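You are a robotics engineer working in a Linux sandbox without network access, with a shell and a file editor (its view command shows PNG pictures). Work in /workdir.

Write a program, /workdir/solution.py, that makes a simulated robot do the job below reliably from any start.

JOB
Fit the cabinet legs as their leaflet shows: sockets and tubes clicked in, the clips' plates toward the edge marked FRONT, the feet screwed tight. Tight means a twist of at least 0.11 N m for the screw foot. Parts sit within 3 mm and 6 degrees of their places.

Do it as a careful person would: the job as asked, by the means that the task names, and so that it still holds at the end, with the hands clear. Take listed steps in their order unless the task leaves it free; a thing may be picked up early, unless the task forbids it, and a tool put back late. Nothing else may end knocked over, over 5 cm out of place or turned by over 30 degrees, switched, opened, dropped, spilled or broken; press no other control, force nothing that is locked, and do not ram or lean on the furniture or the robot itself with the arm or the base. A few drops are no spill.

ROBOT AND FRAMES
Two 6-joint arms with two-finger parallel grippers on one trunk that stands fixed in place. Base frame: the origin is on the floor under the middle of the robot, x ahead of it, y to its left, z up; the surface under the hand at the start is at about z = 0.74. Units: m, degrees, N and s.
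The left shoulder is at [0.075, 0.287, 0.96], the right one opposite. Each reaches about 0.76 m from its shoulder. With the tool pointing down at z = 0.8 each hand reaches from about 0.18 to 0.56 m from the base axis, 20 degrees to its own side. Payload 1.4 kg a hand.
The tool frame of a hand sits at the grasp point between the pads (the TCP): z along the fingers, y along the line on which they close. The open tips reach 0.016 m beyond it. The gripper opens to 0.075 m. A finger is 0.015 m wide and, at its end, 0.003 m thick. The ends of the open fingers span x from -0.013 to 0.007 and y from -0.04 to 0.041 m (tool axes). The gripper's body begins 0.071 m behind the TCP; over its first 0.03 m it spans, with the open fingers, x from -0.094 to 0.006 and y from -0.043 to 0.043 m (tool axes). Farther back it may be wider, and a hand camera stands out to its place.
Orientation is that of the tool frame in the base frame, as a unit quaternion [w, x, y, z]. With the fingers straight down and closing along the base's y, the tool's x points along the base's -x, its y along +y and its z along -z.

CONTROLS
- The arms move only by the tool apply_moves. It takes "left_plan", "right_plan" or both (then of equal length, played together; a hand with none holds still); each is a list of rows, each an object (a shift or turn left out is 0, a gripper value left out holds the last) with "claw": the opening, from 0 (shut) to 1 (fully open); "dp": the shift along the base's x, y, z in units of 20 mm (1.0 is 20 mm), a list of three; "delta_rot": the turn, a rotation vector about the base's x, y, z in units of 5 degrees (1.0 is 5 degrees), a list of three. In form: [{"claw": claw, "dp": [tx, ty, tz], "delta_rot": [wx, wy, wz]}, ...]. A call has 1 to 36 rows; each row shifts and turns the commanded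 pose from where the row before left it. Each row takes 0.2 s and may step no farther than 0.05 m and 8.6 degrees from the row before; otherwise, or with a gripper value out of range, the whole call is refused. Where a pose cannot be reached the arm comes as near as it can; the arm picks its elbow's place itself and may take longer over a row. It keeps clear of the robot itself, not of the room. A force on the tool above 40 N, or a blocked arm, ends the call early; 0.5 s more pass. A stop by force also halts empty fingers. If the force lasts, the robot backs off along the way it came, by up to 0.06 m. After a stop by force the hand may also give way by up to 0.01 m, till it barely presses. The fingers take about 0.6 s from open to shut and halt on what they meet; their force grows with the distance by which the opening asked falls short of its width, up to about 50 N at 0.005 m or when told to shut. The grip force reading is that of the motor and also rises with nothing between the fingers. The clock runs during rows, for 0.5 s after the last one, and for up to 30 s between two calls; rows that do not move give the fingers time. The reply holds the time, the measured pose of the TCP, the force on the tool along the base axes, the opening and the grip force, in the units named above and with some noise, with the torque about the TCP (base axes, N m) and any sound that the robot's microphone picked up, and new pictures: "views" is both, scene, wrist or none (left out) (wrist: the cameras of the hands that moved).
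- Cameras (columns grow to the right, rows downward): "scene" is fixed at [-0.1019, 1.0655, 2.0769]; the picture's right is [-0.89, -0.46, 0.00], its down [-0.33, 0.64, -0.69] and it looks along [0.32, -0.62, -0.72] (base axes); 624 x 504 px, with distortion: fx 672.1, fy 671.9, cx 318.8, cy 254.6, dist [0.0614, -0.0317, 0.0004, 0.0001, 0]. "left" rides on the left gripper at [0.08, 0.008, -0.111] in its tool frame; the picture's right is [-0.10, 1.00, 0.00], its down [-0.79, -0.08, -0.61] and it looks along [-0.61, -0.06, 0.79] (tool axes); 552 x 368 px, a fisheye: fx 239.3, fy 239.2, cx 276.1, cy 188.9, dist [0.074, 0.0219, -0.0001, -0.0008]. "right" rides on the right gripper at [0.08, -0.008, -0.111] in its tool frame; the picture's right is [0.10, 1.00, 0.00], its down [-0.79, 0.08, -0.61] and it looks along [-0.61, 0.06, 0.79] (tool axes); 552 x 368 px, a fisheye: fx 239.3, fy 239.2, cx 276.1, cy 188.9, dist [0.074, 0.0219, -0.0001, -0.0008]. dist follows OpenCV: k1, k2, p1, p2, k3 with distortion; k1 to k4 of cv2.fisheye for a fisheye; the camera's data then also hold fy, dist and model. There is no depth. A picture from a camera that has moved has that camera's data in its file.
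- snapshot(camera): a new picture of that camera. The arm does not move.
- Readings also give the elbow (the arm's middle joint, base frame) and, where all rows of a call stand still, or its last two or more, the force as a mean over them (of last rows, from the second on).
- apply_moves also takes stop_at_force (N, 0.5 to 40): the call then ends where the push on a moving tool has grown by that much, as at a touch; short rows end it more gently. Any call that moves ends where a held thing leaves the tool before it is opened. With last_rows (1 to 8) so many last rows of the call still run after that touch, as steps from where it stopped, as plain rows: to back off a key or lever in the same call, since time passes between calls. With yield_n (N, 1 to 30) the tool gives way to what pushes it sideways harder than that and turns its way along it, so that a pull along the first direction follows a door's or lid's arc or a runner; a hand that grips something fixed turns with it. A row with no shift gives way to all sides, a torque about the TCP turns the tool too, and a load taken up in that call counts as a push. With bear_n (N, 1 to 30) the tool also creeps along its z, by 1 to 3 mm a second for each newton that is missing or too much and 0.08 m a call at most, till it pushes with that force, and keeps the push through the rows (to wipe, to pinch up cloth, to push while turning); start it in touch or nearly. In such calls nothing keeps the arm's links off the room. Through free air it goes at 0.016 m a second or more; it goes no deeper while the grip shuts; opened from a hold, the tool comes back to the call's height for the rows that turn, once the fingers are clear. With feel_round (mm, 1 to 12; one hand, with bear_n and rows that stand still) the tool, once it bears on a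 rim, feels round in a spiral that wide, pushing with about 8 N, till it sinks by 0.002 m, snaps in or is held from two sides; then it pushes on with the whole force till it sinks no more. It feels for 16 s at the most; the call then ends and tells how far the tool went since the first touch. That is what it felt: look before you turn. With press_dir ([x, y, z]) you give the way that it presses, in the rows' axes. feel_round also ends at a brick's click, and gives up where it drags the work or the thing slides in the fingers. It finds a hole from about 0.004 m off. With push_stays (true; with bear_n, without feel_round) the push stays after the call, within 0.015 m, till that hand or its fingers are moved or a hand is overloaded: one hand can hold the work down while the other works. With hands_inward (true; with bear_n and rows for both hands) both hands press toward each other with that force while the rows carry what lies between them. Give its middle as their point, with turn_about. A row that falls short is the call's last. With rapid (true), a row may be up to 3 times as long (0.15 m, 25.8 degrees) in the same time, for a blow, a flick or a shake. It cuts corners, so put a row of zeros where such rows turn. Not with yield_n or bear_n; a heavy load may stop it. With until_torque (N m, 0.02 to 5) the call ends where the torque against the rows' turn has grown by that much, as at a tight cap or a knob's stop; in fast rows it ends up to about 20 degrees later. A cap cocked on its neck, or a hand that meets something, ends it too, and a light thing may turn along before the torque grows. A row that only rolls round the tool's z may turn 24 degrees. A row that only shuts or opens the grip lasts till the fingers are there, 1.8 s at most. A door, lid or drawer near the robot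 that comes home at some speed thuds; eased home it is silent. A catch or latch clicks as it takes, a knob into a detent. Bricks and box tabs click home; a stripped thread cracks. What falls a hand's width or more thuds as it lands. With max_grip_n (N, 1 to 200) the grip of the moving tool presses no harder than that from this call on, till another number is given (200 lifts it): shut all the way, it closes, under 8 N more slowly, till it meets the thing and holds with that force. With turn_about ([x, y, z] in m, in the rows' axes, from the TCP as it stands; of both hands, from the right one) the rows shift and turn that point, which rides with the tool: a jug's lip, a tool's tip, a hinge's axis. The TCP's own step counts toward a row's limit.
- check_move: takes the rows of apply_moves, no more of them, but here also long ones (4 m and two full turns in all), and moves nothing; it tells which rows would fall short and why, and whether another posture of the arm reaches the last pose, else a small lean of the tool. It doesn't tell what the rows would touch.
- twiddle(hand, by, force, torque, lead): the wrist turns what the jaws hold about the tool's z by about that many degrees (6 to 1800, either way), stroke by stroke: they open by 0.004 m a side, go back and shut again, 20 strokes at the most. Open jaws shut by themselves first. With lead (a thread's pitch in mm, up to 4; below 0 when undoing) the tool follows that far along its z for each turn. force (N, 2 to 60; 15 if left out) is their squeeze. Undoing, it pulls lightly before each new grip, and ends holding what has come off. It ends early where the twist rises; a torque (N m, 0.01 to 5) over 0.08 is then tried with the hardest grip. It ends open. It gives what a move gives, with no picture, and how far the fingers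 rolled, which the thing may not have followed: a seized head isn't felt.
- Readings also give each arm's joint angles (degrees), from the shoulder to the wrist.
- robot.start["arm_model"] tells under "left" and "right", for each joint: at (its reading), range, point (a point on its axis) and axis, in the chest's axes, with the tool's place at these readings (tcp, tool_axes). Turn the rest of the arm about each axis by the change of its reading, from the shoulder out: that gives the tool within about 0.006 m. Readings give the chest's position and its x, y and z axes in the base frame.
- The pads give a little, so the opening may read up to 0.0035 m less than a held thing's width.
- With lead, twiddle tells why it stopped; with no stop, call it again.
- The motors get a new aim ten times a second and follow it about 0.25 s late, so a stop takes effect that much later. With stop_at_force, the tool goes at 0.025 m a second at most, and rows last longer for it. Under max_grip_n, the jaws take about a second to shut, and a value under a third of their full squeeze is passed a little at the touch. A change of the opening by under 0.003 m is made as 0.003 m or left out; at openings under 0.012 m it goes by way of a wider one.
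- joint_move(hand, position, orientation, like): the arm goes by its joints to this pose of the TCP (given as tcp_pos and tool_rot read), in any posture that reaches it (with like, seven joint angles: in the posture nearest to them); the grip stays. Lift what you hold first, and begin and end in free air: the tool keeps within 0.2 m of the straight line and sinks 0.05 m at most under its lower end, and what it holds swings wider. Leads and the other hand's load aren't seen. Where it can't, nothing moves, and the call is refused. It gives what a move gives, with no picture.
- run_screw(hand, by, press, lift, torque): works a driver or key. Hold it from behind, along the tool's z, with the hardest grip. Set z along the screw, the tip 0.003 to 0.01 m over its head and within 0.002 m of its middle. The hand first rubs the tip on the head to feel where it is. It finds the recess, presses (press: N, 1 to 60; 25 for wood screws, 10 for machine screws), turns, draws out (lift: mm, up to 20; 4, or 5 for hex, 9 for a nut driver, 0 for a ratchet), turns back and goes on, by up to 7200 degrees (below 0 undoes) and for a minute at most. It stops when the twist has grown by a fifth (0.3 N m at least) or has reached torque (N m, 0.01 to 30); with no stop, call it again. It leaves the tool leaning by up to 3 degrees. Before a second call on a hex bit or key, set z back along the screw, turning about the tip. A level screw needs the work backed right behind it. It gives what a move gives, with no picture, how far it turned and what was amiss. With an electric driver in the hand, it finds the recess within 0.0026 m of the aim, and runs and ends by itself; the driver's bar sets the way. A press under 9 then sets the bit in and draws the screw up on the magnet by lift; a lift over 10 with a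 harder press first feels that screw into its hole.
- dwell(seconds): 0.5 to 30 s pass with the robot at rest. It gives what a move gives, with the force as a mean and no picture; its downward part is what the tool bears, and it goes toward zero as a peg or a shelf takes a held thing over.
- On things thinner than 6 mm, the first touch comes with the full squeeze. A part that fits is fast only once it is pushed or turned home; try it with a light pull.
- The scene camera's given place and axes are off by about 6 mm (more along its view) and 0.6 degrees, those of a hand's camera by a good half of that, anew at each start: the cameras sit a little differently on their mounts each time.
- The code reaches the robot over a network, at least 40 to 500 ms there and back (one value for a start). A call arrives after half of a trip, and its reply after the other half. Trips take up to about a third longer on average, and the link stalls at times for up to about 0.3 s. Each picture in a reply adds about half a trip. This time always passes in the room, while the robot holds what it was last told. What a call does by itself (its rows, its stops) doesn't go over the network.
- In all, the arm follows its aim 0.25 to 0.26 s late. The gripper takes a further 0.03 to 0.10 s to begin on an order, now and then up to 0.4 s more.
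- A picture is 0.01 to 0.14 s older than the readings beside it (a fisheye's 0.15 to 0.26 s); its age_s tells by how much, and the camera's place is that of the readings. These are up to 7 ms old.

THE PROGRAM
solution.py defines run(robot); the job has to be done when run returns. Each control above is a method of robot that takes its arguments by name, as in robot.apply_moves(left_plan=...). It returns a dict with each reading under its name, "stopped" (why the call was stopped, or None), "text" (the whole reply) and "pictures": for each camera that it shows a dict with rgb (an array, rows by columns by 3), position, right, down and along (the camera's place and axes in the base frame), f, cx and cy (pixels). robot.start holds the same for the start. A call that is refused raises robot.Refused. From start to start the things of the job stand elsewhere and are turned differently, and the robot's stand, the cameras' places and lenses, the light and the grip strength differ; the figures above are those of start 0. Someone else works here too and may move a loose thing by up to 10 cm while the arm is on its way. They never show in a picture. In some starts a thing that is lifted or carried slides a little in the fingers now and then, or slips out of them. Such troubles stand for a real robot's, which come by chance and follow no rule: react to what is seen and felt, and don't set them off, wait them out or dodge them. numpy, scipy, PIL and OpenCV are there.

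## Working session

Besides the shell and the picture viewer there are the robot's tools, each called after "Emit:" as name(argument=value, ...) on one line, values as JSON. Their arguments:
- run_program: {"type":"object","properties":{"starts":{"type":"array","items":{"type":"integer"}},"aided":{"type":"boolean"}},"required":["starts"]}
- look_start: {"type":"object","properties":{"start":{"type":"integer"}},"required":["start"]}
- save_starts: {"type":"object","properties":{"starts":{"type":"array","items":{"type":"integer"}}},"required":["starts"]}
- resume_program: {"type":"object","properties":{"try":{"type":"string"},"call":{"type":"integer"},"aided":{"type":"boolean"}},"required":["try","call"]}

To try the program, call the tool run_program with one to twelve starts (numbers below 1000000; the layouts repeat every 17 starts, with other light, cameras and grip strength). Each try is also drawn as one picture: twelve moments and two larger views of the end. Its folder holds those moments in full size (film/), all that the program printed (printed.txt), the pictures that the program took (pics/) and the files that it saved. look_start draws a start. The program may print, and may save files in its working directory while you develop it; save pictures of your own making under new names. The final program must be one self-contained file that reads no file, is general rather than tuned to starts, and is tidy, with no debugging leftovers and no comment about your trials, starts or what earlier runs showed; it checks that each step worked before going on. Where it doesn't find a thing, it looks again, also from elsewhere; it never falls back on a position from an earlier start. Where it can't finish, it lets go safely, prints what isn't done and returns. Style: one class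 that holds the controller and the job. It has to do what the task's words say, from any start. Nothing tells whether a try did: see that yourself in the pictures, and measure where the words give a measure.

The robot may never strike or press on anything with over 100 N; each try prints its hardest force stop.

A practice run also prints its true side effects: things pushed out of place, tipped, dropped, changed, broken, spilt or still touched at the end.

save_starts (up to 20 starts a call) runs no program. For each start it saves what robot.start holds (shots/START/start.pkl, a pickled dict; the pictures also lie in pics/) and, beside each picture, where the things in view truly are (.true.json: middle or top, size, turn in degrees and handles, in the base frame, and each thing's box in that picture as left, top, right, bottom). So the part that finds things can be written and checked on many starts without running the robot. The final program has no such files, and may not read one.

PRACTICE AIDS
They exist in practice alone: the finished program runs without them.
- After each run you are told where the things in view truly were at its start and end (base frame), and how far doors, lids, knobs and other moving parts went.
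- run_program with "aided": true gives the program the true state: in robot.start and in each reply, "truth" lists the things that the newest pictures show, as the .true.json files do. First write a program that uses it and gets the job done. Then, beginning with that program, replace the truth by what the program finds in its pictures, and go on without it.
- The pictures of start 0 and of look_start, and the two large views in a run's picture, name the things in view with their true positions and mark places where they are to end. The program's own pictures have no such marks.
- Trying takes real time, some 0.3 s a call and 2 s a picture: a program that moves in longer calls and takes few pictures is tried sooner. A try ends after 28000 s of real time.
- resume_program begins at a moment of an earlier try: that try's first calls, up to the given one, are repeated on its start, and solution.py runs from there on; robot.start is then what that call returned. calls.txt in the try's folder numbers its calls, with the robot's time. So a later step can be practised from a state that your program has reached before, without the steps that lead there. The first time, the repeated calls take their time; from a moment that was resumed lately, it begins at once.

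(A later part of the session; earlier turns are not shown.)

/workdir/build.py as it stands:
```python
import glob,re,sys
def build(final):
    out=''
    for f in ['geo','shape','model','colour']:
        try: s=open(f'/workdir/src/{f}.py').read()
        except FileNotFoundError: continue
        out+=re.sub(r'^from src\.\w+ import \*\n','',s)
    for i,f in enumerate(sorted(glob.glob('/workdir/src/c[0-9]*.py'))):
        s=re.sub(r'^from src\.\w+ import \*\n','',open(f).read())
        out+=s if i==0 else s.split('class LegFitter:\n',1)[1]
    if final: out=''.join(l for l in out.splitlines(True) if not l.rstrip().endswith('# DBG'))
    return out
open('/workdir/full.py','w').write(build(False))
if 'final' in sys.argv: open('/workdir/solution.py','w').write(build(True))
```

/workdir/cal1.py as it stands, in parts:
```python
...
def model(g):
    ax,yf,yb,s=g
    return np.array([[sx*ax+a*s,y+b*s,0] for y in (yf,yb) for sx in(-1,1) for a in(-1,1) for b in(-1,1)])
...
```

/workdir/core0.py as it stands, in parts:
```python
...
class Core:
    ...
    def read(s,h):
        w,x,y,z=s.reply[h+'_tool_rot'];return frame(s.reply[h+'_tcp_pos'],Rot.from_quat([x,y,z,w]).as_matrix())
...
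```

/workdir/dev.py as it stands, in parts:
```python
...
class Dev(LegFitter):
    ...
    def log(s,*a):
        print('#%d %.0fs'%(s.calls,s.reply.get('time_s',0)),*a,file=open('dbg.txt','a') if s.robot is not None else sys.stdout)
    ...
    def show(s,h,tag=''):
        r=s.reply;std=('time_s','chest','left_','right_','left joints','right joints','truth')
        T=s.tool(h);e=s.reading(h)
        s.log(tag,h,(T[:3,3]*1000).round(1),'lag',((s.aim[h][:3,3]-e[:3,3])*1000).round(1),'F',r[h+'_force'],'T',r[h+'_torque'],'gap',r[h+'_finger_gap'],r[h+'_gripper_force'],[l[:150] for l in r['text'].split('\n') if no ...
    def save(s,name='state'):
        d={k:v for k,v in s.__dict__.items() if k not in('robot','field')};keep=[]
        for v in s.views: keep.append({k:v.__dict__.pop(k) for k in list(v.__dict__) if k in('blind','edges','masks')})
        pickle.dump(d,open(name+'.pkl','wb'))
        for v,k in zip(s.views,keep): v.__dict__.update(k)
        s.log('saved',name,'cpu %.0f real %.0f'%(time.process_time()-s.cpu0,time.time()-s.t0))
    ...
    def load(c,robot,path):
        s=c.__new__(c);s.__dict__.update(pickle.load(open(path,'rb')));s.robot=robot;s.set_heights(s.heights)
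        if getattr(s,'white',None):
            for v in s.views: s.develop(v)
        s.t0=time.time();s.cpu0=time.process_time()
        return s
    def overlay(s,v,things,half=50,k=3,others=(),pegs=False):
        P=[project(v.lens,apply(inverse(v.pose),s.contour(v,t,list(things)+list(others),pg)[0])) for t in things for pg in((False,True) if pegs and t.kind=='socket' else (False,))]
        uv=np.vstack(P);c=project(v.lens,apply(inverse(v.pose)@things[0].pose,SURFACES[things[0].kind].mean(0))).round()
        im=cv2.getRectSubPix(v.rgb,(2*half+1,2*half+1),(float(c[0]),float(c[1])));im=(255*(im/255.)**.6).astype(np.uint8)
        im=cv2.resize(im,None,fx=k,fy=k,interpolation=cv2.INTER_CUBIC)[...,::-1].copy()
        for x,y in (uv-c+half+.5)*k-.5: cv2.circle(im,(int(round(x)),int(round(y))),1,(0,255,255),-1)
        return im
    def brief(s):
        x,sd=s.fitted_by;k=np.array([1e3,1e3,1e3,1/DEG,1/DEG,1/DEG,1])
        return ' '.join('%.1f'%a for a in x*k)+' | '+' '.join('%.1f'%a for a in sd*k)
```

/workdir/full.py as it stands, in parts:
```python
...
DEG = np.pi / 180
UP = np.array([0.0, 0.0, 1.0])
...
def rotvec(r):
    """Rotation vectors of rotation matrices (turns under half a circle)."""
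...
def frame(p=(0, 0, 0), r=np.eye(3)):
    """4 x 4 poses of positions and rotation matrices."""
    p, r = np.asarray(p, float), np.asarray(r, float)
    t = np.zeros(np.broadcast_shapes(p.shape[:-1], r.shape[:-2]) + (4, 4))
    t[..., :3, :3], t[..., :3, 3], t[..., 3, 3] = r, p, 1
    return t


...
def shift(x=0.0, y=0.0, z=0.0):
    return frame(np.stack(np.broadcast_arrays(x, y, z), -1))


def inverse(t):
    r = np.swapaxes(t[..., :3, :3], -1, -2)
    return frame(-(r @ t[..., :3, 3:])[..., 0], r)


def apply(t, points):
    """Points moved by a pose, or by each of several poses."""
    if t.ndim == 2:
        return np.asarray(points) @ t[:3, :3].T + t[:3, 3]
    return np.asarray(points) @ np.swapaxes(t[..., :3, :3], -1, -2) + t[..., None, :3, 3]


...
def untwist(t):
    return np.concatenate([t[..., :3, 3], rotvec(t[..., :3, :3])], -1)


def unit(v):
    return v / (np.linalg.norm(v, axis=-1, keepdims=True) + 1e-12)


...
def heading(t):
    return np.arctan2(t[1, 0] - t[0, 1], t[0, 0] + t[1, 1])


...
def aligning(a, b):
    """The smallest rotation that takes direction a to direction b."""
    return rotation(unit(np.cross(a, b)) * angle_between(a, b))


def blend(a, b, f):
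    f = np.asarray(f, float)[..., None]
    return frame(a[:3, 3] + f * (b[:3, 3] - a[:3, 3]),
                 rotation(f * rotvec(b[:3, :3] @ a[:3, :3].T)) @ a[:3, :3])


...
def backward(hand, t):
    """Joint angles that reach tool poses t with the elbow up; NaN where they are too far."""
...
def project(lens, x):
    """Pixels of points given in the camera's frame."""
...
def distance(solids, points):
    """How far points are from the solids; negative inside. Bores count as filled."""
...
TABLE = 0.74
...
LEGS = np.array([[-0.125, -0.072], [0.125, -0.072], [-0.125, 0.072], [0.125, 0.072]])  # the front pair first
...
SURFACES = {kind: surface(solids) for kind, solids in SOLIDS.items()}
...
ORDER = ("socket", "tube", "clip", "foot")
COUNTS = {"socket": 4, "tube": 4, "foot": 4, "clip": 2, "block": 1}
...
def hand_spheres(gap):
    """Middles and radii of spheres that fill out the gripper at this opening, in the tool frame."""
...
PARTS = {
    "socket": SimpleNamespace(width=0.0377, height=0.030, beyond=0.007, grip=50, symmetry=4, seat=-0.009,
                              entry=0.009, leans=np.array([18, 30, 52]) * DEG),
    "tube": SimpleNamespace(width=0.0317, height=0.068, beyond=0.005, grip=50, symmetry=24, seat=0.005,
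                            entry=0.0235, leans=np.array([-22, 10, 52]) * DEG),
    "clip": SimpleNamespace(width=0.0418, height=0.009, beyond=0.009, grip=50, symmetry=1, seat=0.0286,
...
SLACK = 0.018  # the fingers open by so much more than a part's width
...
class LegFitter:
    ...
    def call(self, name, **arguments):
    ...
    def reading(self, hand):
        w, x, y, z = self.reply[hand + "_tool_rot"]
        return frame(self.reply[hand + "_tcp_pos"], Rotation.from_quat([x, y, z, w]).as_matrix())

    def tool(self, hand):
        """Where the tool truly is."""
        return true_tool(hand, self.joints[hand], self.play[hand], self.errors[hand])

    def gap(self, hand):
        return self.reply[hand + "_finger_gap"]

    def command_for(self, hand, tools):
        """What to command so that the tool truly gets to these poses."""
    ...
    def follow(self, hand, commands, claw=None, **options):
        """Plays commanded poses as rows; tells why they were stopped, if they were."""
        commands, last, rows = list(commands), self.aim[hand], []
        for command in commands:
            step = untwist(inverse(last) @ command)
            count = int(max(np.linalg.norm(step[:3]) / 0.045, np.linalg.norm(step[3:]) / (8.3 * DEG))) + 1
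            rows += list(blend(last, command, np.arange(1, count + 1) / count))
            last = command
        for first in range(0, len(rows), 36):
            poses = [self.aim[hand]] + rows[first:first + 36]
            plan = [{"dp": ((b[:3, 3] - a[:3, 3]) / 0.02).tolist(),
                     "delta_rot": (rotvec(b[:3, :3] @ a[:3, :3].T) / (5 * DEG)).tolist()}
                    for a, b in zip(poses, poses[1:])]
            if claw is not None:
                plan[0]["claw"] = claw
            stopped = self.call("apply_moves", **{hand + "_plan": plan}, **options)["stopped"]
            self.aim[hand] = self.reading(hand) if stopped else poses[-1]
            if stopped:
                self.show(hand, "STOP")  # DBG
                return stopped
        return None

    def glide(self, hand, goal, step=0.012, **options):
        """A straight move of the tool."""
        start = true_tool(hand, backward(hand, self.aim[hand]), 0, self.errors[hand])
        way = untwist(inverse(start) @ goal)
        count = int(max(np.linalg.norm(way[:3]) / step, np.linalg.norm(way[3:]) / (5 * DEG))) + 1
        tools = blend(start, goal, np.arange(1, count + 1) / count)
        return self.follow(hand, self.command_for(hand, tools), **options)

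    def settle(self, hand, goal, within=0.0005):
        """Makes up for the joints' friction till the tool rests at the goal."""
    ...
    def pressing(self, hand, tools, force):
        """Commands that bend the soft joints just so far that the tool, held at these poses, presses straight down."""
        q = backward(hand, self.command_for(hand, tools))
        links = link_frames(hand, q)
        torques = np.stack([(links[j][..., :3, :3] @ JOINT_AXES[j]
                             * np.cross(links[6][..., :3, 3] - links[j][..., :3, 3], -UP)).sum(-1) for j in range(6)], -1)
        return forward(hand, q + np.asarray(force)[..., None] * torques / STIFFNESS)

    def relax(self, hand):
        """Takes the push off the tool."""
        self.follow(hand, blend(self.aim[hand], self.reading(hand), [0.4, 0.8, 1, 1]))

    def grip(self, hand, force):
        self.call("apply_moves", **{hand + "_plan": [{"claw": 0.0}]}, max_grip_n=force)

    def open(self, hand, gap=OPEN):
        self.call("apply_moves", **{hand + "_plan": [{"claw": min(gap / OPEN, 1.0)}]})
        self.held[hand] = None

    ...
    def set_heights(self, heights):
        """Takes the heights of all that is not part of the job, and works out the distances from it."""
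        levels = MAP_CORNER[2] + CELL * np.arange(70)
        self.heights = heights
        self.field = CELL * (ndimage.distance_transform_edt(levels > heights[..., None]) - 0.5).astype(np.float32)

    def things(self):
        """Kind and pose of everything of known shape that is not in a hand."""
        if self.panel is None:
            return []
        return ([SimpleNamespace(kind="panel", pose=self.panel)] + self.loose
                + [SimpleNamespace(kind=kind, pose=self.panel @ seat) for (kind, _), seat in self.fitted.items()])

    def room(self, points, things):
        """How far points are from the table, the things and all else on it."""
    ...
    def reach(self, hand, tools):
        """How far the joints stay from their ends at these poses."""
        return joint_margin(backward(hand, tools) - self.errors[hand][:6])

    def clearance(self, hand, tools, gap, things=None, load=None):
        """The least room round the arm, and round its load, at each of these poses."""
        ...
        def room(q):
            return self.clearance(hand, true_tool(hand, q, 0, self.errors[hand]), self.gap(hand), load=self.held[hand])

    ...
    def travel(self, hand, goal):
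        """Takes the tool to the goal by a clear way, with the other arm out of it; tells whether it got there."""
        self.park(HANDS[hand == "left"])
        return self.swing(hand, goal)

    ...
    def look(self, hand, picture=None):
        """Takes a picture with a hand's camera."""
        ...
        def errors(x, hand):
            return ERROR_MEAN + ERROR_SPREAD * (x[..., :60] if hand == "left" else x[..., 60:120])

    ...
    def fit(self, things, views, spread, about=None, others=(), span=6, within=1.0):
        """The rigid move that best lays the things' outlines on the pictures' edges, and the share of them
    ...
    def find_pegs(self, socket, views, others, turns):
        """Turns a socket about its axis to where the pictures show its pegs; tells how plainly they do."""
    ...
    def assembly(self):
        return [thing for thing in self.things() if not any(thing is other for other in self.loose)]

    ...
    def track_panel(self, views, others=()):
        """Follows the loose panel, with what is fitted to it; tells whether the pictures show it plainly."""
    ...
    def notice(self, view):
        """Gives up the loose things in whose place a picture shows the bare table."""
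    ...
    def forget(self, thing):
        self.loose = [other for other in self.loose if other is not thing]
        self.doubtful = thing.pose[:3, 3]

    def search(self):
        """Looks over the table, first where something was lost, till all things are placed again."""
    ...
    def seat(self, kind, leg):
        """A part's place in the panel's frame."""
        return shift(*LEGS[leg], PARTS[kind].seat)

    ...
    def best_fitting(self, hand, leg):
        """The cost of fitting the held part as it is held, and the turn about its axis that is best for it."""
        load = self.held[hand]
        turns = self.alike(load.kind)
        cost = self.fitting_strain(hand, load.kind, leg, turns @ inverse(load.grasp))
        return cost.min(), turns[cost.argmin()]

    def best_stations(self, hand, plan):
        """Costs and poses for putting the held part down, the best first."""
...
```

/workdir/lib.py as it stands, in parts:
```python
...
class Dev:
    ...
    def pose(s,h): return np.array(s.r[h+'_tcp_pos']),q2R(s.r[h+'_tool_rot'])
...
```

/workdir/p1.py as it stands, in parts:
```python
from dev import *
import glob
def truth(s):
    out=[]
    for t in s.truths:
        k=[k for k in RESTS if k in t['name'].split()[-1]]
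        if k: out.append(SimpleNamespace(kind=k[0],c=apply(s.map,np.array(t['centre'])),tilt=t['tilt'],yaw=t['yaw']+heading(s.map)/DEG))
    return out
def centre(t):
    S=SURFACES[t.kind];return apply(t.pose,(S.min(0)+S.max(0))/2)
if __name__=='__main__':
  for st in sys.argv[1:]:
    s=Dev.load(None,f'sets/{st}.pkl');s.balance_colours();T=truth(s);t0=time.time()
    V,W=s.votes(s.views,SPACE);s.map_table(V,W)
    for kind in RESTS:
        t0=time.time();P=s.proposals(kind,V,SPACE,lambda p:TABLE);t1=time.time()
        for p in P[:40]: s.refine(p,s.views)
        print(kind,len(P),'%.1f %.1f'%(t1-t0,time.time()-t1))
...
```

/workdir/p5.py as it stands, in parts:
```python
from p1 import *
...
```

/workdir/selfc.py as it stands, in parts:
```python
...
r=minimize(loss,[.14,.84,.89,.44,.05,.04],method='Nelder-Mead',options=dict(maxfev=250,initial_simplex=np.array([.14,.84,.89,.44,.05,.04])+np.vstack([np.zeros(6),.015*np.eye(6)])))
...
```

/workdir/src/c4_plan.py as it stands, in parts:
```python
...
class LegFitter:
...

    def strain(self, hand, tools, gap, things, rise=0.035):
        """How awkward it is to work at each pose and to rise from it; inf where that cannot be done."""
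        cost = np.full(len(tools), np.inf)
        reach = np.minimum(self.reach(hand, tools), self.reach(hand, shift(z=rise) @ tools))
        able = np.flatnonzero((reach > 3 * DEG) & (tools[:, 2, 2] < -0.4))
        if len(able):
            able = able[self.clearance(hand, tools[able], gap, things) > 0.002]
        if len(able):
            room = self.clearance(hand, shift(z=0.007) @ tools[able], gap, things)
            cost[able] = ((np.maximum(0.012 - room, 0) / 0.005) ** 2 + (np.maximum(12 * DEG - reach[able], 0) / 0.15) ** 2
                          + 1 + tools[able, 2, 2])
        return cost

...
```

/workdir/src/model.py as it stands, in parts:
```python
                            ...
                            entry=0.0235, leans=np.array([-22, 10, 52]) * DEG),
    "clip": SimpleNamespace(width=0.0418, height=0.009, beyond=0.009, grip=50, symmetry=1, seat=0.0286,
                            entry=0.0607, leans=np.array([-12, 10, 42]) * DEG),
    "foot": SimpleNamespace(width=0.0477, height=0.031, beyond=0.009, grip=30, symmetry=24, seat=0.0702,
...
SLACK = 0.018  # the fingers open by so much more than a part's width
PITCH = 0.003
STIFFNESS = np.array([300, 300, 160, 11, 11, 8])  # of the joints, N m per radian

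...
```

```bash
cd /workdir && cat > p7.py <<'E'
from p1 import *
def lean(G): return np.arctan2(-G[...,2,0],-G[...,2,2])/DEG
st=sys.argv[1];k=int(sys.argv[2]);h='left'
s=Dev.load(None,f'sets/f{st}.pkl')
s.loose=[t for t in s.loose if t.kind not in('socket','tube')]
for kk in('socket','tube'):
    for l in range(4): s.fitted[kk,l]=s.seat(kk,l)
G,F=GRASPS['clip'];az=(np.arctan2(G[:,1,1],G[:,0,1])/DEG).round()
t=[t for t in s.loose if t.kind=='clip'][k];T=t.pose@G;o=[o for o in s.things() if o is not t]
print(t.pose[:3,3],heading(t.pose)/DEG)
q=backward(h,T)-s.errors[h][:6];r=s.reach(h,T);c=s.clearance(h,T,.06,o)
sp=hand_spheres(.06);P=apply(T,sp[:,:3])
for i in np.flatnonzero((np.abs(lean(G))<45)&(r>-8*DEG)):
    print(az[i],lean(G[i]).round(),(q[i]/DEG).round(),'r %.0f c %.1f'%(r[i]/DEG,c[i]*1e3),'room %.1f stand %.1f'%(1e3*(s.room(P[i],o)-sp[:,3]).min(),1e3*(distance(ROBOT_STAND,P[i])-sp[:,3]).min()))
E
python3 p7.py 41 0; python3 p7.py 38 0; cat selfc.py | head -60
```

```text
[0.2927 0.2319 0.74  ] -65.22107833274302
150.0 -40.0 [-11.  62.  86.  73.  95.  -4.] r 15 c 1.7 room 1.7 stand 134.5
150.0 -30.0 [-12.  52.  97.  61.  94.  -5.] r 27 c 1.4 room 1.4 stand 109.7
150.0 -20.0 [-12.  43. 109.  49.  93.  -6.] r 39 c 1.4 room 1.4 stand 84.0
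150.0 -10.0 [-13.  34. 120.  37.  92.  -7.] r 51 c 1.6 room 1.6 stand 57.5
150.0 -0.0 [-14.  25. 131.  25.  91.  -8.] r 44 c 2.0 room 2.0 stand 30.5
150.0 10.0 [-15.  18. 142.  11.  89.  -9.] r 33 c 1.0 room 1.0 stand 3.7
150.0 20.0 [-16.  12. 152.  -3.  86. -10.] r 23 c -17.5 room 0.4 stand -17.5
150.0 30.0 [-18.   9. 162. -20.  84. -11.] r 13 c -31.5 room -0.1 stand -31.5
165.0 -40.0 [ -6.  60.  89.  71. 101. -11.] r 17 c 1.7 room 1.7 stand 132.5
165.0 -30.0 [ -7.  51. 100.  59.  99. -14.] r 29 c 1.4 room 1.4 stand 109.8
165.0 -20.0 [ -8.  42. 111.  48.  97. -16.] r 40 c 1.4 room 1.4 stand 84.3
165.0 -10.0 [ -9.  33. 121.  36.  94. -19.] r 52 c 1.6 room 1.6 stand 58.0
165.0 -0.0 [-12.  25. 132.  24.  91. -21.] r 43 c 2.0 room 2.0 stand 31.2
165.0 10.0 [-14.  18. 142.  12.  86. -23.] r 33 c 1.1 room 1.1 stand 4.7
165.0 20.0 [-17.  13. 151.  -1.  81. -25.] r 24 c -16.2 room 0.4 stand -16.2
165.0 30.0 [-22.  10. 160. -15.  75. -27.] r 15 c -30.5 room -0.1 stand -30.5
165.0 40.0 [-27.  12. 168. -33.  68. -29.] r 7 c -16.2 room -0.2 stand -16.2
180.0 -40.0 [ -0.  58.  94.  66. 107. -19.] r 22 c 1.7 room 1.7 stand 126.0
180.0 -30.0 [ -2.  48. 105.  55. 104. -23.] r 33 c 1.4 room 1.4 stand 110.3
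180.0 -20.0 [ -4.  40. 115.  44. 100. -27.] r 44 c 1.4 room 1.4 stand 86.7
180.0 -10.0 [ -6.  31. 124.  34.  96. -30.] r 51 c 1.6 room 1.6 stand 62.1
180.0 -0.0 [ -9.  24. 133.  24.  91. -34.] r 42 c 2.0 room 2.0 stand 36.9
180.0 10.0 [-13.  18. 142.  14.  84. -37.] r 33 c 1.1 room 1.1 stand 12.2
180.0 20.0 [-18.  13. 149.   3.  77. -41.] r 26 c -6.6 room 0.4 stand -6.6
180.0 30.0 [-24.  11. 156.  -7.  68. -45.] r 19 c -19.8 room -0.1 stand -19.8
180.0 40.0 [-31.  12. 162. -18.  58. -48.] r 13 c -6.5 room -0.2 stand -6.5
-165.0 -40.0 [  5.  54. 102.  59. 112. -27.] r 29 c 1.7 room 1.7 stand 119.9
-165.0 -30.0 [  3.  45. 111.  49. 108. -32.] r 39 c 1.4 room 1.4 stand 111.2
-165.0 -20.0 [  0.  37. 120.  40. 103. -37.] r 48 c 1.4 room 1.4 stand 90.9
-165.0 -10.0 [ -3.  30. 128.  31.  97. -42.] r 47 c 1.6 room 1.6 stand 69.5
-165.0 -0.0 [ -8.  23. 135.  23.  91. -47.] r 40 c 2.0 room 2.0 stand 47.4
-165.0 10.0 [-13.  18. 142.  15.  83. -52.] r 33 c 1.1 room 1.1 stand 26.3
-165.0 20.0 [-19.  14. 147.   9.  73. -57.] r 28 c 0.4 room 0.4 stand 10.7
-165.0 30.0 [-26.  13. 152.   3.  63. -62.] r 23 c -0.5 room -0.1 stand -0.5
-165.0 40.0 [-34.  15. 154.  -2.  52. -69.] r 21 c -0.6 room -0.2 stand -0.6
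-150.0 -40.0 [ 10.  50. 111.  51. 118. -37.] r 37 c 1.7 room 1.7 stand 106.5
-150.0 -30.0 [  7.  42. 119.  42. 112. -43.] r 43 c 1.4 room 1.4 stand 100.4
-150.0 -20.0 [  4.  34. 126.  34. 106. -49.] r 49 c 1.4 room 1.4 stand 94.2
-150.0 -10.0 [ -1.  27. 132.  27.  99. -55.] r 43 c 1.6 room 1.6 stand 79.9
-150.0 -0.0 [ -6.  22. 137.  22.  91. -60.] r 38 c 2.0 room 2.0 stand 62.4
-150.0 10.0 [-12.  18. 142.  18.  81. -67.] r 33 c 1.1 room 1.1 stand 46.1
-150.0 20.0 [-20.  16. 145.  15.  71. -73.] r 30 c 0.4 room 0.4 stand 34.4
-150.0 30.0 [-27.  17. 146.  14.  61. -80.] r 29 c -0.1 room -0.1 stand 26.0
0.0 -40.0 [-52.  34. 164. -27.  52. 107.] r 11 c -34.8 room 1.7 stand -34.8
0.0 -30.0 [-45.  24. 163. -17.  62. 113.] r 5 c -7.0 room 1.4 stand -7.0
0.0 -20.0 [-38.  16. 161.  -6.  73. 119.] r -1 c -2.7 room 1.4 stand -2.7
0.0 -10.0 [-30.  13. 156.   6.  82. 126.] r -8 c 1.6 room 1.6 stand 8.8
15.0 -0.0 [-25.  15. 147.  18.  91. 115.] r 3 c 2.0 room 2.0 stand 24.6
15.0 10.0 [-18.  18. 142.  27.  99. 123.] r -5 c 1.1 room 1.1 stand 36.4
30.0 -0.0 [-26.  17. 145.  19.  91. 100.] r 18 c 2.0 room 2.0 stand 32.3
30.0 10.0 [-19.  18. 142.  24. 100. 107.] r 11 c 1.1 room 1.1 stand 41.1
30.0 20.0 [-12.  20. 138.  31. 109. 115.] r 3 c 0.4 room 0.4 stand 50.8
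30.0 30.0 [ -5.  26. 132.  39. 116. 124.] r -6 c -0.1 room -0.1 stand 60.3
[0.2242 0.0279 0.74  ] -91.5877757116313
150.0 -40.0 [-50.  75.  55.  88.  99. -14.] r 0 c -34.1 room -34.1 stand 63.0
150.0 -30.0 [-51.  64.  72.  73.  97. -17.] r 15 c -20.4 room -20.4 stand 51.7
150.0 -20.0 [-52.  53.  86.  59.  94. -19.] r 29 c -6.1 room -6.1 stand 34.6
150.0 -10.0 [-54.  44.  99.  46.  91. -22.] r 42 c 1.1 room 1.1 stand 18.5
150.0 -0.0 [-56.  36. 111.  33.  87. -24.] r 55 c 1.6 room 1.6 stand 5.0
150.0 10.0 [-58.  30. 122.  20.  83. -25.] r 53 c -11.6 room 0.6 stand -11.6
150.0 20.0 [-61.  24. 132.   6.  78. -27.] r 43 c -31.7 room -0.1 stand -31.7
150.0 30.0 [-64.  21. 142.  -9.  72. -28.] r 33 c -31.4 room -0.5 stand -31.4
165.0 -40.0 [-46.  70.  66.  80. 106. -23.] r 8 c -25.0 room -25.0 stand 70.7
165.0 -30.0 [-47.  60.  79.  67. 102. -27.] r 21 c -16.6 room -16.6 stand 51.2
165.0 -20.0 [-49.  51.  91.  55.  98. -31.] r 33 c -7.5 room -7.5 stand 32.6
165.0 -10.0 [-51.  43. 102.  43.  93. -34.] r 45 c 1.2 room 1.2 stand 17.4
165.0 -0.0 [-54.  35. 113.  32.  87. -37.] r 56 c 1.6 room 1.6 stand 4.6
165.0 10.0 [-57.  29. 122.  21.  81. -40.] r 53 c -12.0 room 0.6 stand -12.0
165.0 20.0 [-61.  25. 130.  10.  73. -42.] r 45 c -32.2 room -0.1 stand -32.2
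165.0 30.0 [-66.  23. 138.  -1.  65. -44.] r 37 c -30.9 room -0.5 stand -30.9
165.0 40.0 [-71.  22. 144. -13.  56. -46.] r 31 c -25.0 room -0.6 stand -25.0
180.0 -40.0 [-42.  64.  78.  70. 112. -33.] r 18 c -10.4 room -10.4 stand 71.4
180.0 -30.0 [-44.  55.  88.  59. 107. -38.] r 29 c -10.7 room -10.7 stand 51.0
180.0 -20.0 [-46.  47.  98.  49. 101. -42.] r 39 c -4.1 room -4.1 stand 31.9
180.0 -10.0 [-49.  40. 107.  40.  95. -47.] r 48 c 1.2 room 1.2 stand 17.1
180.0 -0.0 [-53.  34. 115.  31.  87. -51.] r 57 c 1.6 room 1.6 stand 4.4
180.0 10.0 [-57.  29. 122.  23.  79. -54.] r 53 c -12.4 room 0.7 stand -12.4
180.0 20.0 [-62.  26. 128.  16.  70. -58.] r 45 c -32.6 room -0.0 stand -32.6
180.0 30.0 [-67.  25. 133.   9.  60. -62.] r 35 c -30.4 room -0.4 stand -30.4
180.0 40.0 [-73.  26. 137.   3.  50. -65.] r 25 c -25.2 room -0.6 stand -25.2
-165.0 -40.0 [-38.  58.  90.  59. 117. -44.] r 29 c -8.4 room -8.4 stand 71.0
-165.0 -30.0 [-40.  50.  99.  50. 111. -49.] r 38 c 1.1 room 1.1 stand 51.1
-165.0 -20.0 [-43.  43. 106.  42. 104. -55.] r 46 c 1.1 room 1.1 stand 32.2
-165.0 -10.0 [-47.  37. 112.  35.  96. -60.] r 53 c 1.3 room 1.3 stand 17.0
-165.0 -0.0 [-52.  33. 118.  30.  87. -65.] r 53 c 1.7 room 1.7 stand 4.1
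-165.0 10.0 [-57.  29. 122.  25.  78. -69.] r 49 c -12.7 room 0.7 stand -12.7
-165.0 20.0 [-62.  28. 125.  22.  68. -74.] r 43 c -33.0 room 0.1 stand -33.0
-165.0 30.0 [-68.  28. 127.  20.  58. -79.] r 33 c -30.0 room -0.4 stand -30.0
-165.0 40.0 [-73.  30. 127.  20.  47. -85.] r 22 c -25.6 room -0.5 stand -25.6
-150.0 -40.0 [-35.  51. 104.  45. 122. -56.] r 33 c 1.5 room 1.5 stand 64.9
-150.0 -30.0 [-38.  45. 110.  38. 114. -63.] r 41 c 1.3 room 1.3 stand 51.5
-150.0 -20.0 [-41.  39. 115.  33. 106. -68.] r 49 c 1.2 room 1.2 stand 33.7
-150.0 -10.0 [-46.  34. 118.  30.  97. -74.] r 44 c 1.4 room 1.4 stand 17.5
-150.0 -0.0 [-51.  31. 121.  28.  87. -79.] r 39 c 1.7 room 1.7 stand 3.9
-150.0 10.0 [-57.  29. 122.  28.  77. -84.] r 34 c -12.9 room 0.8 stand -12.9
-150.0 20.0 [-62.  29. 122.  29.  67. -90.] r 28 c -33.2 room 0.2 stand -33.2
-150.0 30.0 [-68.  32. 120.  32.  58. -97.] r 21 c -29.7 room -0.3 stand -29.7
0.0 -40.0 [-86.  39. 136.   1.  48.  97.] r 21 c -46.8 room 1.2 stand -46.8
0.0 -30.0 [-82.  33. 137.   5.  58. 101.] r 17 c -47.3 room 1.1 stand -47.3
0.0 -20.0 [-77.  29. 135.  11.  68. 106.] r 12 c -30.2 room 1.0 stand -30.2
0.0 -10.0 [-72.  27. 132.  18.  78. 111.] r 7 c -36.1 room 1.2 stand -36.1
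0.0 -0.0 [-66.  27. 128.  25.  87. 116.] r 2 c -25.0 room 1.6 stand -25.0
0.0 10.0 [-61.  29. 122.  34.  96. 121.] r -3 c -13.0 room 0.7 stand -13.0
15.0 -0.0 [-67.  29. 125.  26.  87. 100.] r 18 c -25.2 room 1.7 stand -25.2
15.0 10.0 [-62.  29. 122.  31.  97. 106.] r 12 c -13.7 room 0.8 stand -13.7
15.0 20.0 [-56.  32. 118.  37. 106. 112.] r 6 c -9.7 room 0.1 stand -9.7
15.0 30.0 [-51.  36. 112.  45. 114. 119.] r -1 c -0.3 room -0.3 stand 6.2
30.0 -0.0 [-67.  31. 122.  28.  87.  85.] r 33 c -25.0 room 1.8 stand -25.0
30.0 10.0 [-62.  29. 122.  29.  97.  91.] r 27 c -13.4 room 1.0 stand -13.4
30.0 20.0 [-56.  30. 121.  31. 107.  96.] r 22 c -12.8 room 0.2 stand -12.8
30.0 30.0 [-50.  32. 119.  35. 117. 103.] r 15 c -3.2 room -0.2 stand -3.2
30.0 40.0 [-45.  37. 115.  41. 125. 111.] r 7 c -0.4 room -0.4 stand 12.5
from core1 import *
D=pickle.load(open('runs/018_start3/D.pkl','rb'))
bad=np.array([not d[2].startswith('every') for d in D])
def balls(gap=.075):
    B=[]
    for z in (16,8,0,-10,-20,-30,-42,-55,-71):
        lo,hi,t=(np.interp(-z/1e3,-FINGER[:,0],FINGER[:,k]) for k in(1,2,3))
        for x in np.linspace(lo,hi,int((hi-lo)/.014)+2):
            for sg in(-1,1):
                for y in(0,t): B.append([x,sg*(gap/2+y),z/1e3,0,0])
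    for x in np.linspace(-.08,-.008,4):
        for y in np.linspace(-.032,.032,4): B.append([x,y,-.087,.017,1])
    for z in(-.125,-.166): B.append([-.044,0,z,.036,2])
    B.append([.085,0,-.122,.022,3])
    for x in(.0,.03,.055): B.append([x,0,-.135,.012,3])
    return np.array(B)
B=balls();X=[]
def seg(P,a,b):
    t=np.clip(((P-a)@(b-a))/((b-a)@(b-a)),0,1);return np.linalg.norm(P-a-t[:,None]*(b-a),axis=1)
for h,T,t in D:
    sg=1 if h=='left' else -1;A=tool_at([.34,sg*.2,.92],0);R=[]
    for U in blend(A,T,np.linspace(0,1,16)[1:]):
        q=backward(h,U)
        if not np.isfinite(q).all(): continue
        L=link_frames(h,q);P=apply(U,B[:,:3])
        R.append((P,seg(P,L[1][:3,3],L[2][:3,3])-B[:,3],np.hypot(*(P[:,:2]-ARM_BASE[h][:2]).T)))
    X.append([np.array(a) for a in zip(*R)])
def clear(x0,z0,z1,y0,rb,ru):
    out=[]
    for P,du,db in X:
        d=np.stack([P[...,0]-x0,np.abs(P[...,1])-y0,np.maximum(P[...,2]-z1,z0-P[...,2])],-1)
        plate=np.linalg.norm(np.maximum(d,0),axis=-1)+np.minimum(d.max(-1),0)-B[:,3]
        base=np.hypot(np.maximum(db-rb,0),np.maximum(np.maximum(P[...,2]-.99,z1-P[...,2]),0))-B[:,3]
        out.append((plate.min(),base.min(),(du-ru).min()))
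    return np.array(out)
from scipy.optimize import minimize
def loss(p):
    c=clear(*p).min(1);return np.logaddexp(0,np.where(bad,c,-c)/.003).sum()
r=minimize(loss,[.14,.84,.89,.44,.05,.04],method='Nelder-Mead',options=dict(maxfev=250,initial_simplex=np.array([.14,.84,.89,.44,.05,.04])+np.vstack([np.zeros(6),.015*np.eye(6)])))
print(r.x,r.fun);c=clear(*r.x);m=c.min(1)
print('bad',np.sort(m[bad])[-14:]*1000,c[bad].argmin(1)[np.argsort(m[bad])[-14:]]);print('good',np.sort(m[~bad])[:14]*1000,c[~bad].argmin(1)[np.argsort(m[~bad])[:14]])
```

```bash
cd /workdir && python3 - <<'E'
import re
p='src/model.py';s=open(p).read()
s=s.replace('''height=0.009, beyond=0.009, grip=50, symmetry=1, seat=0.0286,
                            entry=0.0607, leans=np.array([-12, 10, 42]) * DEG)''','''height=0.011, beyond=0.0105, grip=50, symmetry=1, seat=0.0286,
                            entry=0.0607, leans=np.array([-22, 10, 42]) * DEG)''')
s=s.replace('PITCH = 0.003\n','RISE = 0.035  # the hand comes and goes so high over its work\nPITCH = 0.003\n')
open(p,'w').write(s)
p='src/c4_plan.py';s=open(p).read()
s=s.replace('rise=0.035','rise=RISE').replace('gap, things) > 0.002]','gap, things) > 0.0015]')
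open(p,'w').write(s)
E
python3 build.py; (python3 p5.py 37 38 40 41 > a.txt &  python3 p5.py 43 44 45 49 > b.txt; wait); grep -E "^[0-9]|clip" a.txt b.txt | cut -d: -f2-; python3 - <<'E'
import sys;sys.path.insert(0,'/workdir')
from dev import *
s=Dev.load(None,'/workdir/sets/f34.pkl');print(s.truths[:3]);print(s.map)
E
cat p2.py | head -40
```

```text
{'socket': (456, np.int64(114)), 'tube': (744, np.int64(31)), 'clip': (246, np.int64(246)), 'foot': (744, np.int64(31))}
37 78s 
  clip l-0[2.4]-r20[0.4]>0.3 l-10[1.0]>1.0 
38 73s 
  clip r-0[2.0]-r10[0.0]>0.0 l-10[2.5]-r20[0.4]>0.3 
40 76s 
  clip l-0[0.3]>0.3 l-0[2.0]-r10[0.0]>0.0 
41 66s 
  clip l10[0.0]>0.0 r10[1.0]>0.0 
{'socket': (456, np.int64(114)), 'tube': (744, np.int64(31)), 'clip': (246, np.int64(246)), 'foot': (744, np.int64(31))}
43 51s 
  clip l10[0.0]>0.0 r10[0.1]>0.0 
44 62s 
  clip r10[0.0]>0.0 l30[2.7]-r10[0.0]>0.0 
45 81s 
  clip l-0[2.0]-r10[0.0]>0.0 l-10[1.1]>1.1 
49 94s 
  clip l-0[0.3]>0.3 l-0[2.0]-r10[0.0]>0.0 
[{'name': 'cabinet floor panel', 'centre': [0.422, -0.001, 0.749], 'size': [0.34, 0.238, 0.018], 'yaw': -101.0, 'tilt': 0, 'foot_top_z': [0.74, 0.758]}, {'name': 'plinth clip', 'centre': [0.289, 0.318, 0.751], 'size': [0.042, 0.057, 0.022], 'yaw': 157.0, 'tilt': 0, 'foot_top_z': [0.74, 0.762]}, {'name': 'plinth clip', 'centre': [0.277, 0.241, 0.751], 'size': [0.042, 0.057, 0.022], 'yaw': -96.0, 'tilt': 0, 'foot_top_z': [0.74, 0.762]}]
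[[ 1.     -0.0065  0.      0.0043]
 [ 0.0065  1.      0.      0.0009]
 [ 0.      0.      1.      0.    ]
 [ 0.      0.      0.      1.    ]]
from p1 import *
for st in sys.argv[1:]:
    s=Dev.load(None,f'sets/{st}.pkl');s.balance_colours();T=truth(s);t0=time.time()
    V,W=s.votes(s.views);s.map_table(V,W);s.find_things(s.views,V);s.map_heights(V,W)
    out=[]
    for p in s.loose:
        t=min(T,key=lambda t:np.linalg.norm(t.c-centre(p)));d=np.linalg.norm(t.c-centre(p));tilt=np.arccos(p.pose[2,2])/DEG
        ok=t.kind==p.kind and d<.007 and abs(tilt-t.tilt)<8
        if ok and t.tilt>30: ok=abs(wrap((heading(p.pose@turn(-tilt*DEG))/DEG-t.yaw)*DEG))<9 
        out.append(p.kind[0]+'%02.0f'%(p.support*100)+('' if ok else '(BAD %s %.0f/%.0f d%.0f)'%(t.kind,tilt,t.tilt,d*1e3)))
    print(st,len(s.loose),len(T),'%.0fs'%(time.time()-t0),*out);s.robot=None
    s.log=lambda *a:None;del s.log;s.save(f'sets/f{st}')
```

```bash
cd /workdir && cat > src/c5_handle.py <<'E'
from src.colour import *


class LegFitter:

    # ------------------------------------------------------------ handling parts

    def holding(self, hand, kind):
        return abs(self.gap(hand) - PARTS[kind].width + 0.001) < 0.0035

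    def between_pads(self, kind, grasp):
        """The frame at the pads' touch on a held part: y the way they close, z along the part."""
        axis = unit(grasp[:3, 2] * [1, 0, 1])
        return frame(apply(grasp, PARTS[kind].height * UP) * [1, 0, 1], np.c_[np.cross([0, 1, 0], axis), [0, 1, 0], axis])

    def take(self, hand, kind, pose, force):
        """Shuts the fingers on a part, which centres it between them; tells whether they hold it."""
        self.grip(hand, force)
        grasp = inverse(self.tool(hand)) @ pose
        pads = self.between_pads(kind, grasp)
        grasp = frame(pads[:3, 3], aligning(grasp[:3, 2], pads[:3, 2]) @ grasp[:3, :3]) @ shift(z=-PARTS[kind].height)
        if self.holding(hand, kind):
            self.held[hand] = SimpleNamespace(kind=kind, grasp=grasp)
        return self.held[hand] is not None

    def carried(self, hand, view):
        return SimpleNamespace(kind=self.held[hand].kind, pose=view.tool @ self.held[hand].grasp)

    def measure_load(self, hand, view):
        """Measures how a part sits in the fingers; tells whether it is there."""
        load = self.held[hand]
        if not self.holding(hand, load.kind):
            return False
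        for span, spread in ((5, 1), (14, 3)):
            part = self.carried(hand, view)
            move, support = self.fit([part], [view], np.array([0.0015, 0.001, 0.0015, 0.008, 0.04, 0.06 * (load.kind == "clip")]) * spread,
                                     view.tool @ self.between_pads(load.kind, load.grasp), self.things(), span)
            self.log("load", round(support, 2), self.brief())  # DBG
            if support > 0.4:
                part.pose = move @ part.pose
                if load.kind == "socket":
                    before = part.pose  # DBG
                    plain = self.find_pegs(part, [view], self.things(), np.arange(-15, 15.1, 1.5) * DEG)
                    self.log("pegs %.2f %.1f" % (plain, heading(inverse(before) @ part.pose) / DEG))  # DBG
                load.grasp = inverse(view.tool) @ part.pose
                self.keep(view, [part], pegs=True)  # DBG
                return True
        self.keep(view, [part], pegs=True)  # DBG
        return False

    def lower(self, hand, goal):
        """Brings the open fingers down round a part; tells whether they got there."""
        self.glide(hand, goal)
        self.settle(hand, goal, 0.001)
        self.show(hand, "lowered %s" % (untwist(inverse(goal) @ self.tool(hand)) * [1e3, 1e3, 1e3, 57, 57, 57]).round(1))  # DBG
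        return np.linalg.norm(self.tool(hand)[:3, 3] - goal[:3, 3]) < 0.003

    def rise(self, hand, height=RISE):
        self.glide(hand, shift(z=height) @ self.tool(hand))

    def pick(self, plan):
        hand, thing, part = plan.hand, plan.thing, PARTS[plan.thing.kind]
        thing.tries = getattr(thing, "tries", 0) + 1
        self.open(hand, part.width + SLACK)
        if not self.travel(hand, shift(z=RISE) @ thing.pose @ plan.grasp):
            return False
        view = self.look(hand)
        self.notice(view)
        turning = 0.1 * (thing.kind == "clip" or abs(thing.pose[2, 2]) < 0.95)
        move, support = self.fit([thing], [view], [0.003, 0.003, 0.0007, 0.005, 0.005, turning],
                                 others=[other for other in self.things() if other is not thing])
        self.log("pick", hand, thing.kind, thing.pose[:3, 3], round(support, 2), self.brief())  # DBG
        if support < 0.3:
            self.keep(view, [thing])  # DBG
            self.forget(thing)
        if self.doubtful is not None:
            return False
        thing.pose = move @ thing.pose
        self.keep(view, [thing])  # DBG
        if self.lower(hand, thing.pose @ plan.grasp) and self.take(hand, thing.kind, thing.pose, part.grip):
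            self.loose = [other for other in self.loose if other is not thing]
            self.rise(hand)
            if self.measure_load(hand, self.look(hand)):
                return True
            self.glide(hand, thing.pose @ plan.grasp)
        self.show(hand, "pick failed")  # DBG
        self.open(hand, part.width + SLACK)
        self.rise(hand)
        self.forget(thing)
        return False

    def lose(self, hand):
        """Gives up a part that has left the fingers."""
        self.log("LOST", hand)  # DBG
        self.doubtful = self.tool(hand)[:3, 3] * [1, 1, 0] + TABLE * UP
        self.open(hand)

    def carry(self, hand, pose):
        """Takes the held part to a pose and measures it again; gives the picture, or None."""
        arrived = self.travel(hand, pose @ inverse(self.held[hand].grasp))
        if not self.holding(hand, self.held[hand].kind):
            return self.lose(hand)
        if arrived:
            view = self.look(hand)
            self.measure_load(hand, view)
            return view

    def put_down(self, hand, pose):
        kind = self.held[hand].kind
        if self.carry(hand, shift(z=0.02) @ pose) is None:
            return False
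        goal = pose @ inverse(self.held[hand].grasp)
        self.glide(hand, shift(z=0.002) @ goal)
        self.settle(hand, shift(z=0.002) @ goal, 0.001)
        self.press(hand, shift(z=0.002) @ goal, [(0.003, 0), (0.003, 2)])
        self.show(hand, "put")  # DBG
        self.open(hand, PARTS[kind].width + SLACK)
        self.loose.append(SimpleNamespace(kind=kind, pose=pose))
        self.rise(hand)
        return True

    # ------------------------------------------------------------ pushing parts home

    def press(self, hand, start, steps, **options):
        """From rest at the start, goes straight down by steps of (depth, force)."""
        depths, forces = np.array([(0, 0)] + list(steps)).T
        commands = self.pressing(hand, shift(z=-depths) @ start, forces)
        return self.follow(hand, self.aim[hand] @ inverse(commands[0]) @ commands[1:], **options)

    def aim_at(self, hand, leg, view):
        """Follows the panel, and then the leg's place in particular; gives the panel's pose as seen there."""
        carried = [self.carried(hand, view)] if self.held[hand] else []
        if not self.track_panel([view], carried):
            self.keep(view, self.assembly(), half=150, k=1)  # DBG
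            self.doubtful = self.panel[:3, 3]
            return None
        move, support = self.fit(self.assembly(), [view], [0.002, 0.002, 0.0007, 0.003, 0.003, 0.004],
                                 self.panel @ shift(*LEGS[leg]), self.loose + carried, 3, 0.06)
        self.log("local", round(support, 2), self.brief())  # DBG
        self.keep(view, [SimpleNamespace(kind=t.kind, pose=move @ t.pose) for t in self.assembly()], others=carried, at=apply(self.panel, [*LEGS[leg], 0.03]), half=75, k=2)  # DBG
        return move @ self.panel

    def height(self, hand, seat):
        """How far the held part is over its seat."""
        return (self.tool(hand) @ self.held[hand].grasp)[2, 3] - seat[2, 3]

    def offer(self, hand, leg, spin):
        """Sets the held part into the mouth of its place; gives its seat, or None."""
        kind = self.held[hand].kind
        part = PARTS[kind]
        view = self.carry(hand, shift(z=part.entry + 0.012) @ self.panel @ self.seat(kind, leg) @ spin)
        panel = view and self.aim_at(hand, leg, view)
        if panel is None:
            return None
        seat = panel @ self.seat(kind, leg) @ spin
        start = shift(z=part.entry + 0.003) @ seat @ inverse(self.held[hand].grasp)
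        self.glide(hand, start)
        self.settle(hand, start)
        self.state(hand, seat, "start")  # DBG
        self.press(hand, start, [(0.003, 0), (0.006, 1), (0.008, 3), (0.009, 5)])
        self.state(hand, seat, "offered")  # DBG
        if self.height(hand, seat) > part.entry - 0.003:
            reply = self.call("apply_moves", **{hand + "_plan": [{}] * 4}, bear_n=8, feel_round=4, press_dir=[0, 0, -1])
            self.aim[hand] = self.reading(hand)
            self.state(hand, seat, "felt")  # DBG
        if self.height(hand, seat) < part.entry - 0.003:
            return seat
        self.rise(hand, 0.015)

    def push_home(self, hand, seat):
        """Pushes harder and harder till the part clicks, or sinks no more at its seat."""
        kind = self.held[hand].kind
        self.heard = ""
        self.aim[hand] = self.command_for(hand, self.tool(hand))
        for force in (8, 14, 20, 26, 32):
            now = self.tool(hand)
            goal = shift(z=-self.height(hand, seat)) @ frame(now[:3, 3], (seat @ inverse(self.held[hand].grasp))[:3, :3])
            count = 2 + int(self.height(hand, seat) / 0.005)
            self.follow(hand, self.pressing(hand, blend(now, goal, np.arange(1, count + 1) / count), np.full(count, force)))
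            self.state(hand, seat, "push %d" % force)  # DBG
            if "snap" in self.heard or (kind == "clip" and force > 14 and self.height(hand, seat) < 0.002):
                break
        self.relax(hand)
        self.state(hand, seat, "relaxed")  # DBG
        return "snap" in self.heard

    def inspect(self, hand, kind, leg, seat):
        """Looks at a part that has been fitted; gives its pose in the panel's frame, or None."""
        view = self.look(hand)
        part = SimpleNamespace(kind=kind, pose=self.panel @ seat)
        self.loose.append(part)
        panel = self.aim_at(hand, leg, view)
        self.loose.pop()
        if panel is None:
            return None
        part.pose = panel @ seat
        things = [SimpleNamespace(kind=thing.kind, pose=panel @ inverse(self.panel) @ thing.pose) for thing in self.assembly()]
        move, support = self.fit([part], [view], [0.0003, 0.0003, 0.004, 0.005, 0.005, 0.1 * (kind == "clip")], others=things)
        self.log("inspect", kind, leg, round(support, 2), self.brief())  # DBG
        part.pose = move @ part.pose
        self.keep(view, [part], others=things)  # DBG
        return inverse(panel) @ part.pose if support > 0.3 else None

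    def install(self, hand, leg, spin):
        kind = self.held[hand].kind
        seat = self.offer(hand, leg, spin)
        if seat is None:
            return False
        if kind != "foot":
            self.push_home(hand, seat)
        else:
            self.relax(hand)
        self.open(hand, PARTS[kind].width + SLACK)
        self.rise(hand, 0.07 if kind == "clip" else RISE)
        self.inspect(hand, kind, leg, shift(z=0.012 * (kind == "foot")) @ self.seat(kind, leg) @ spin)
        self.fitted[kind, leg] = shift(z=0.012 * (kind == "foot")) @ self.seat(kind, leg) @ spin
        return True

    def fit_part(self, kind, leg):
        for _ in range(10):
            if self.doubtful is not None:
                self.search()
            plan = self.plan(kind, leg, 45) or self.plan(kind, leg, 150)
            self.log("plan", kind, leg, plan and (plan.hand, round(plan.cost, 1), round(np.arctan2(-plan.grasp[2, 0], -plan.grasp[2, 2]) / DEG)))  # DBG
            if plan is None:
                return False
            if not self.pick(plan):
                continue
            hand = plan.hand
            cost, spin = self.best_fitting(hand, leg)
            stations = self.best_stations(hand, plan)
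            self.log("choice", round(cost, 1), stations and round(stations[0][0], 1))  # DBG
            if not stations or cost <= stations[0][0]:
                for _ in range(3):
                    if self.held[hand] and self.doubtful is None and self.install(hand, leg, spin):
                        return True
            for _, pose in stations:
                if self.held[hand]:
                    self.put_down(hand, pose)
        return False

    def legs(self, kind):
        """The legs that take a part, the farthest first."""
        return sorted(range(COUNTS[kind]), key=lambda leg: -apply(self.panel, [*LEGS[leg], 0])[0])
E
python3 - <<'E'
p='/workdir/dev.py';s=open(p).read()
s=s.replace("def overlay(s,v,things,half=50,k=3,others=(),pegs=False):","def overlay(s,v,things,half=50,k=3,others=(),pegs=False,at=None):")
s=s.replace("c=project(v.lens,apply(inverse(v.pose)@things[0].pose,SURFACES[things[0].kind].mean(0))).round()","c=project(v.lens,apply(inverse(v.pose),apply(things[0].pose,SURFACES[things[0].kind].mean(0)) if at is None else at)).round()")
s+='''    def keep(s,v,things,**k):
        import os
        if s.robot is None: return
        os.makedirs('o',exist_ok=True);s.kept=getattr(s,'kept',0)+1
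        cv2.imwrite('o/%03d_%d.png'%(s.calls,s.kept),s.overlay(v,things,**k))
    def state(s,h,seat,tag):
        r=s.reply;std=('time_s','chest','left_','right_','left joints','right joints','truth')
        P=s.tool(h)@s.held[h].grasp if s.held[h] else s.tool(h)
        s.log('  ',tag,((P[:3,3]-seat[:3,3])*1e3).round(1),(rotvec(P[:3,:3]@seat[:3,:3].T)/DEG).round(1),'lag',((s.aim[h][:3,3]-s.reading(h)[:3,3])*1000).round(1),'F',r[h+'_force'],'Tz',r[h+'_torque'][2],'gap',r[h+'_finger_gap'],[l[:130] for l in r['text'].split('\\n') if not l.startswith(std)] or '')
'''
s=s.replace("s.robot=robot;s.set_heights(s.heights)","s.robot=robot;s.set_heights(s.heights);s.__dict__.setdefault('doubtful',None)")
open(p,'w').write(s)
E
cat > solution.py <<'E'
import sys,os;sys.path.insert(0,'/workdir')
from dev import *
def run(robot):
    st=os.getcwd().split('start')[-1].split('_')[0]
    s=Dev.load(robot,f'/workdir/sets/f{st}.pkl');s.views=s.views[-1:]
    for kind in ORDER[:1]:
        for leg in s.legs(kind):
            if not s.fit_part(kind,leg): s.log('FAILED',kind,leg);s.save();return
    s.save()
E
python3 build.py; ls runs | tail -3
```

```text
020_start44
020_start45
020_start49
```

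Emit:
resume_program(try="020_start34", call=86, aided=true)

```text
start 34: the program ran to its end; ended at 858 s after 296 calls; force stops 3, the hardest at 48 N; side effects: none; picture: runs/021_start34/film.png
truly, at the start (base frame, m): cabinet floor panel middle [0.422, -0.001, 0.749], turned -101.0 degrees; plinth clip middle [0.289, 0.318, 0.751], turned 157.0 degrees; plinth clip middle [0.277, 0.241, 0.751], turned -96.0 degrees; leg socket middle [0.58, 0.339, 0.759], turned -115.0 degrees; leg tube middle [0.445, 0.237, 0.782], turned -73.0 degrees; screw foot middle [0.278, -0.299, 0.759], turned -65.0 degrees; leg socket middle [0.634, -0.274, 0.759], turned -96.0 degrees; leg tube middle [0.454, 0.308, 0.782], turned -85.0 degrees; screw foot middle [0.537, -0.353, 0.759], turned 65.0 degrees; leg socket middle [0.568, 0.247, 0.759], turned -81.0 degrees; leg tube middle [0.373, 0.271, 0.782], turned -88.0 degrees; screw foot middle [0.549, -0.438, 0.759], turned -87.0 degrees; leg socket middle [0.521, -0.259, 0.759], turned 128.0 degrees; leg tube middle [0.368, 0.341, 0.782], turned -71.0 degrees; screw foot middle [0.418, -0.415, 0.759], turned 55.0 degrees; green lever breaker middle [0.375, -0.49, 0.778], turned -93.0 degrees
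truly, at the end (base frame, m): cabinet floor panel middle [0.421, -0.001, 0.749], turned -101.0 degrees; plinth clip middle [0.289, 0.318, 0.751], turned 157.0 degrees; plinth clip middle [0.277, 0.241, 0.751], turned -96.0 degrees; leg socket middle [0.517, 0.108, 0.768], turned -11.0 degrees; leg tube middle [0.445, 0.237, 0.782], turned -73.0 degrees; screw foot middle [0.278, -0.299, 0.759], turned -65.0 degrees; leg socket middle [0.328, -0.107, 0.777], turned 74.0 degrees; leg tube middle [0.454, 0.308, 0.782], turned -85.0 degrees; screw foot middle [0.537, -0.353, 0.759], turned 65.0 degrees; leg socket middle [0.376, 0.135, 0.767], turned -11.0 degrees; leg tube middle [0.373, 0.271, 0.782], turned -88.0 degrees; screw foot middle [0.549, -0.438, 0.759], turned -87.0 degrees; leg socket middle [0.469, -0.138, 0.767], turned 169.0 degrees; leg tube middle [0.368, 0.341, 0.782], turned -71.0 degrees; screw foot middle [0.418, -0.415, 0.759], turned 55.0 degrees; thick pine block middle [0.395, -0.28, 0.753], turned -90.0 degrees
```

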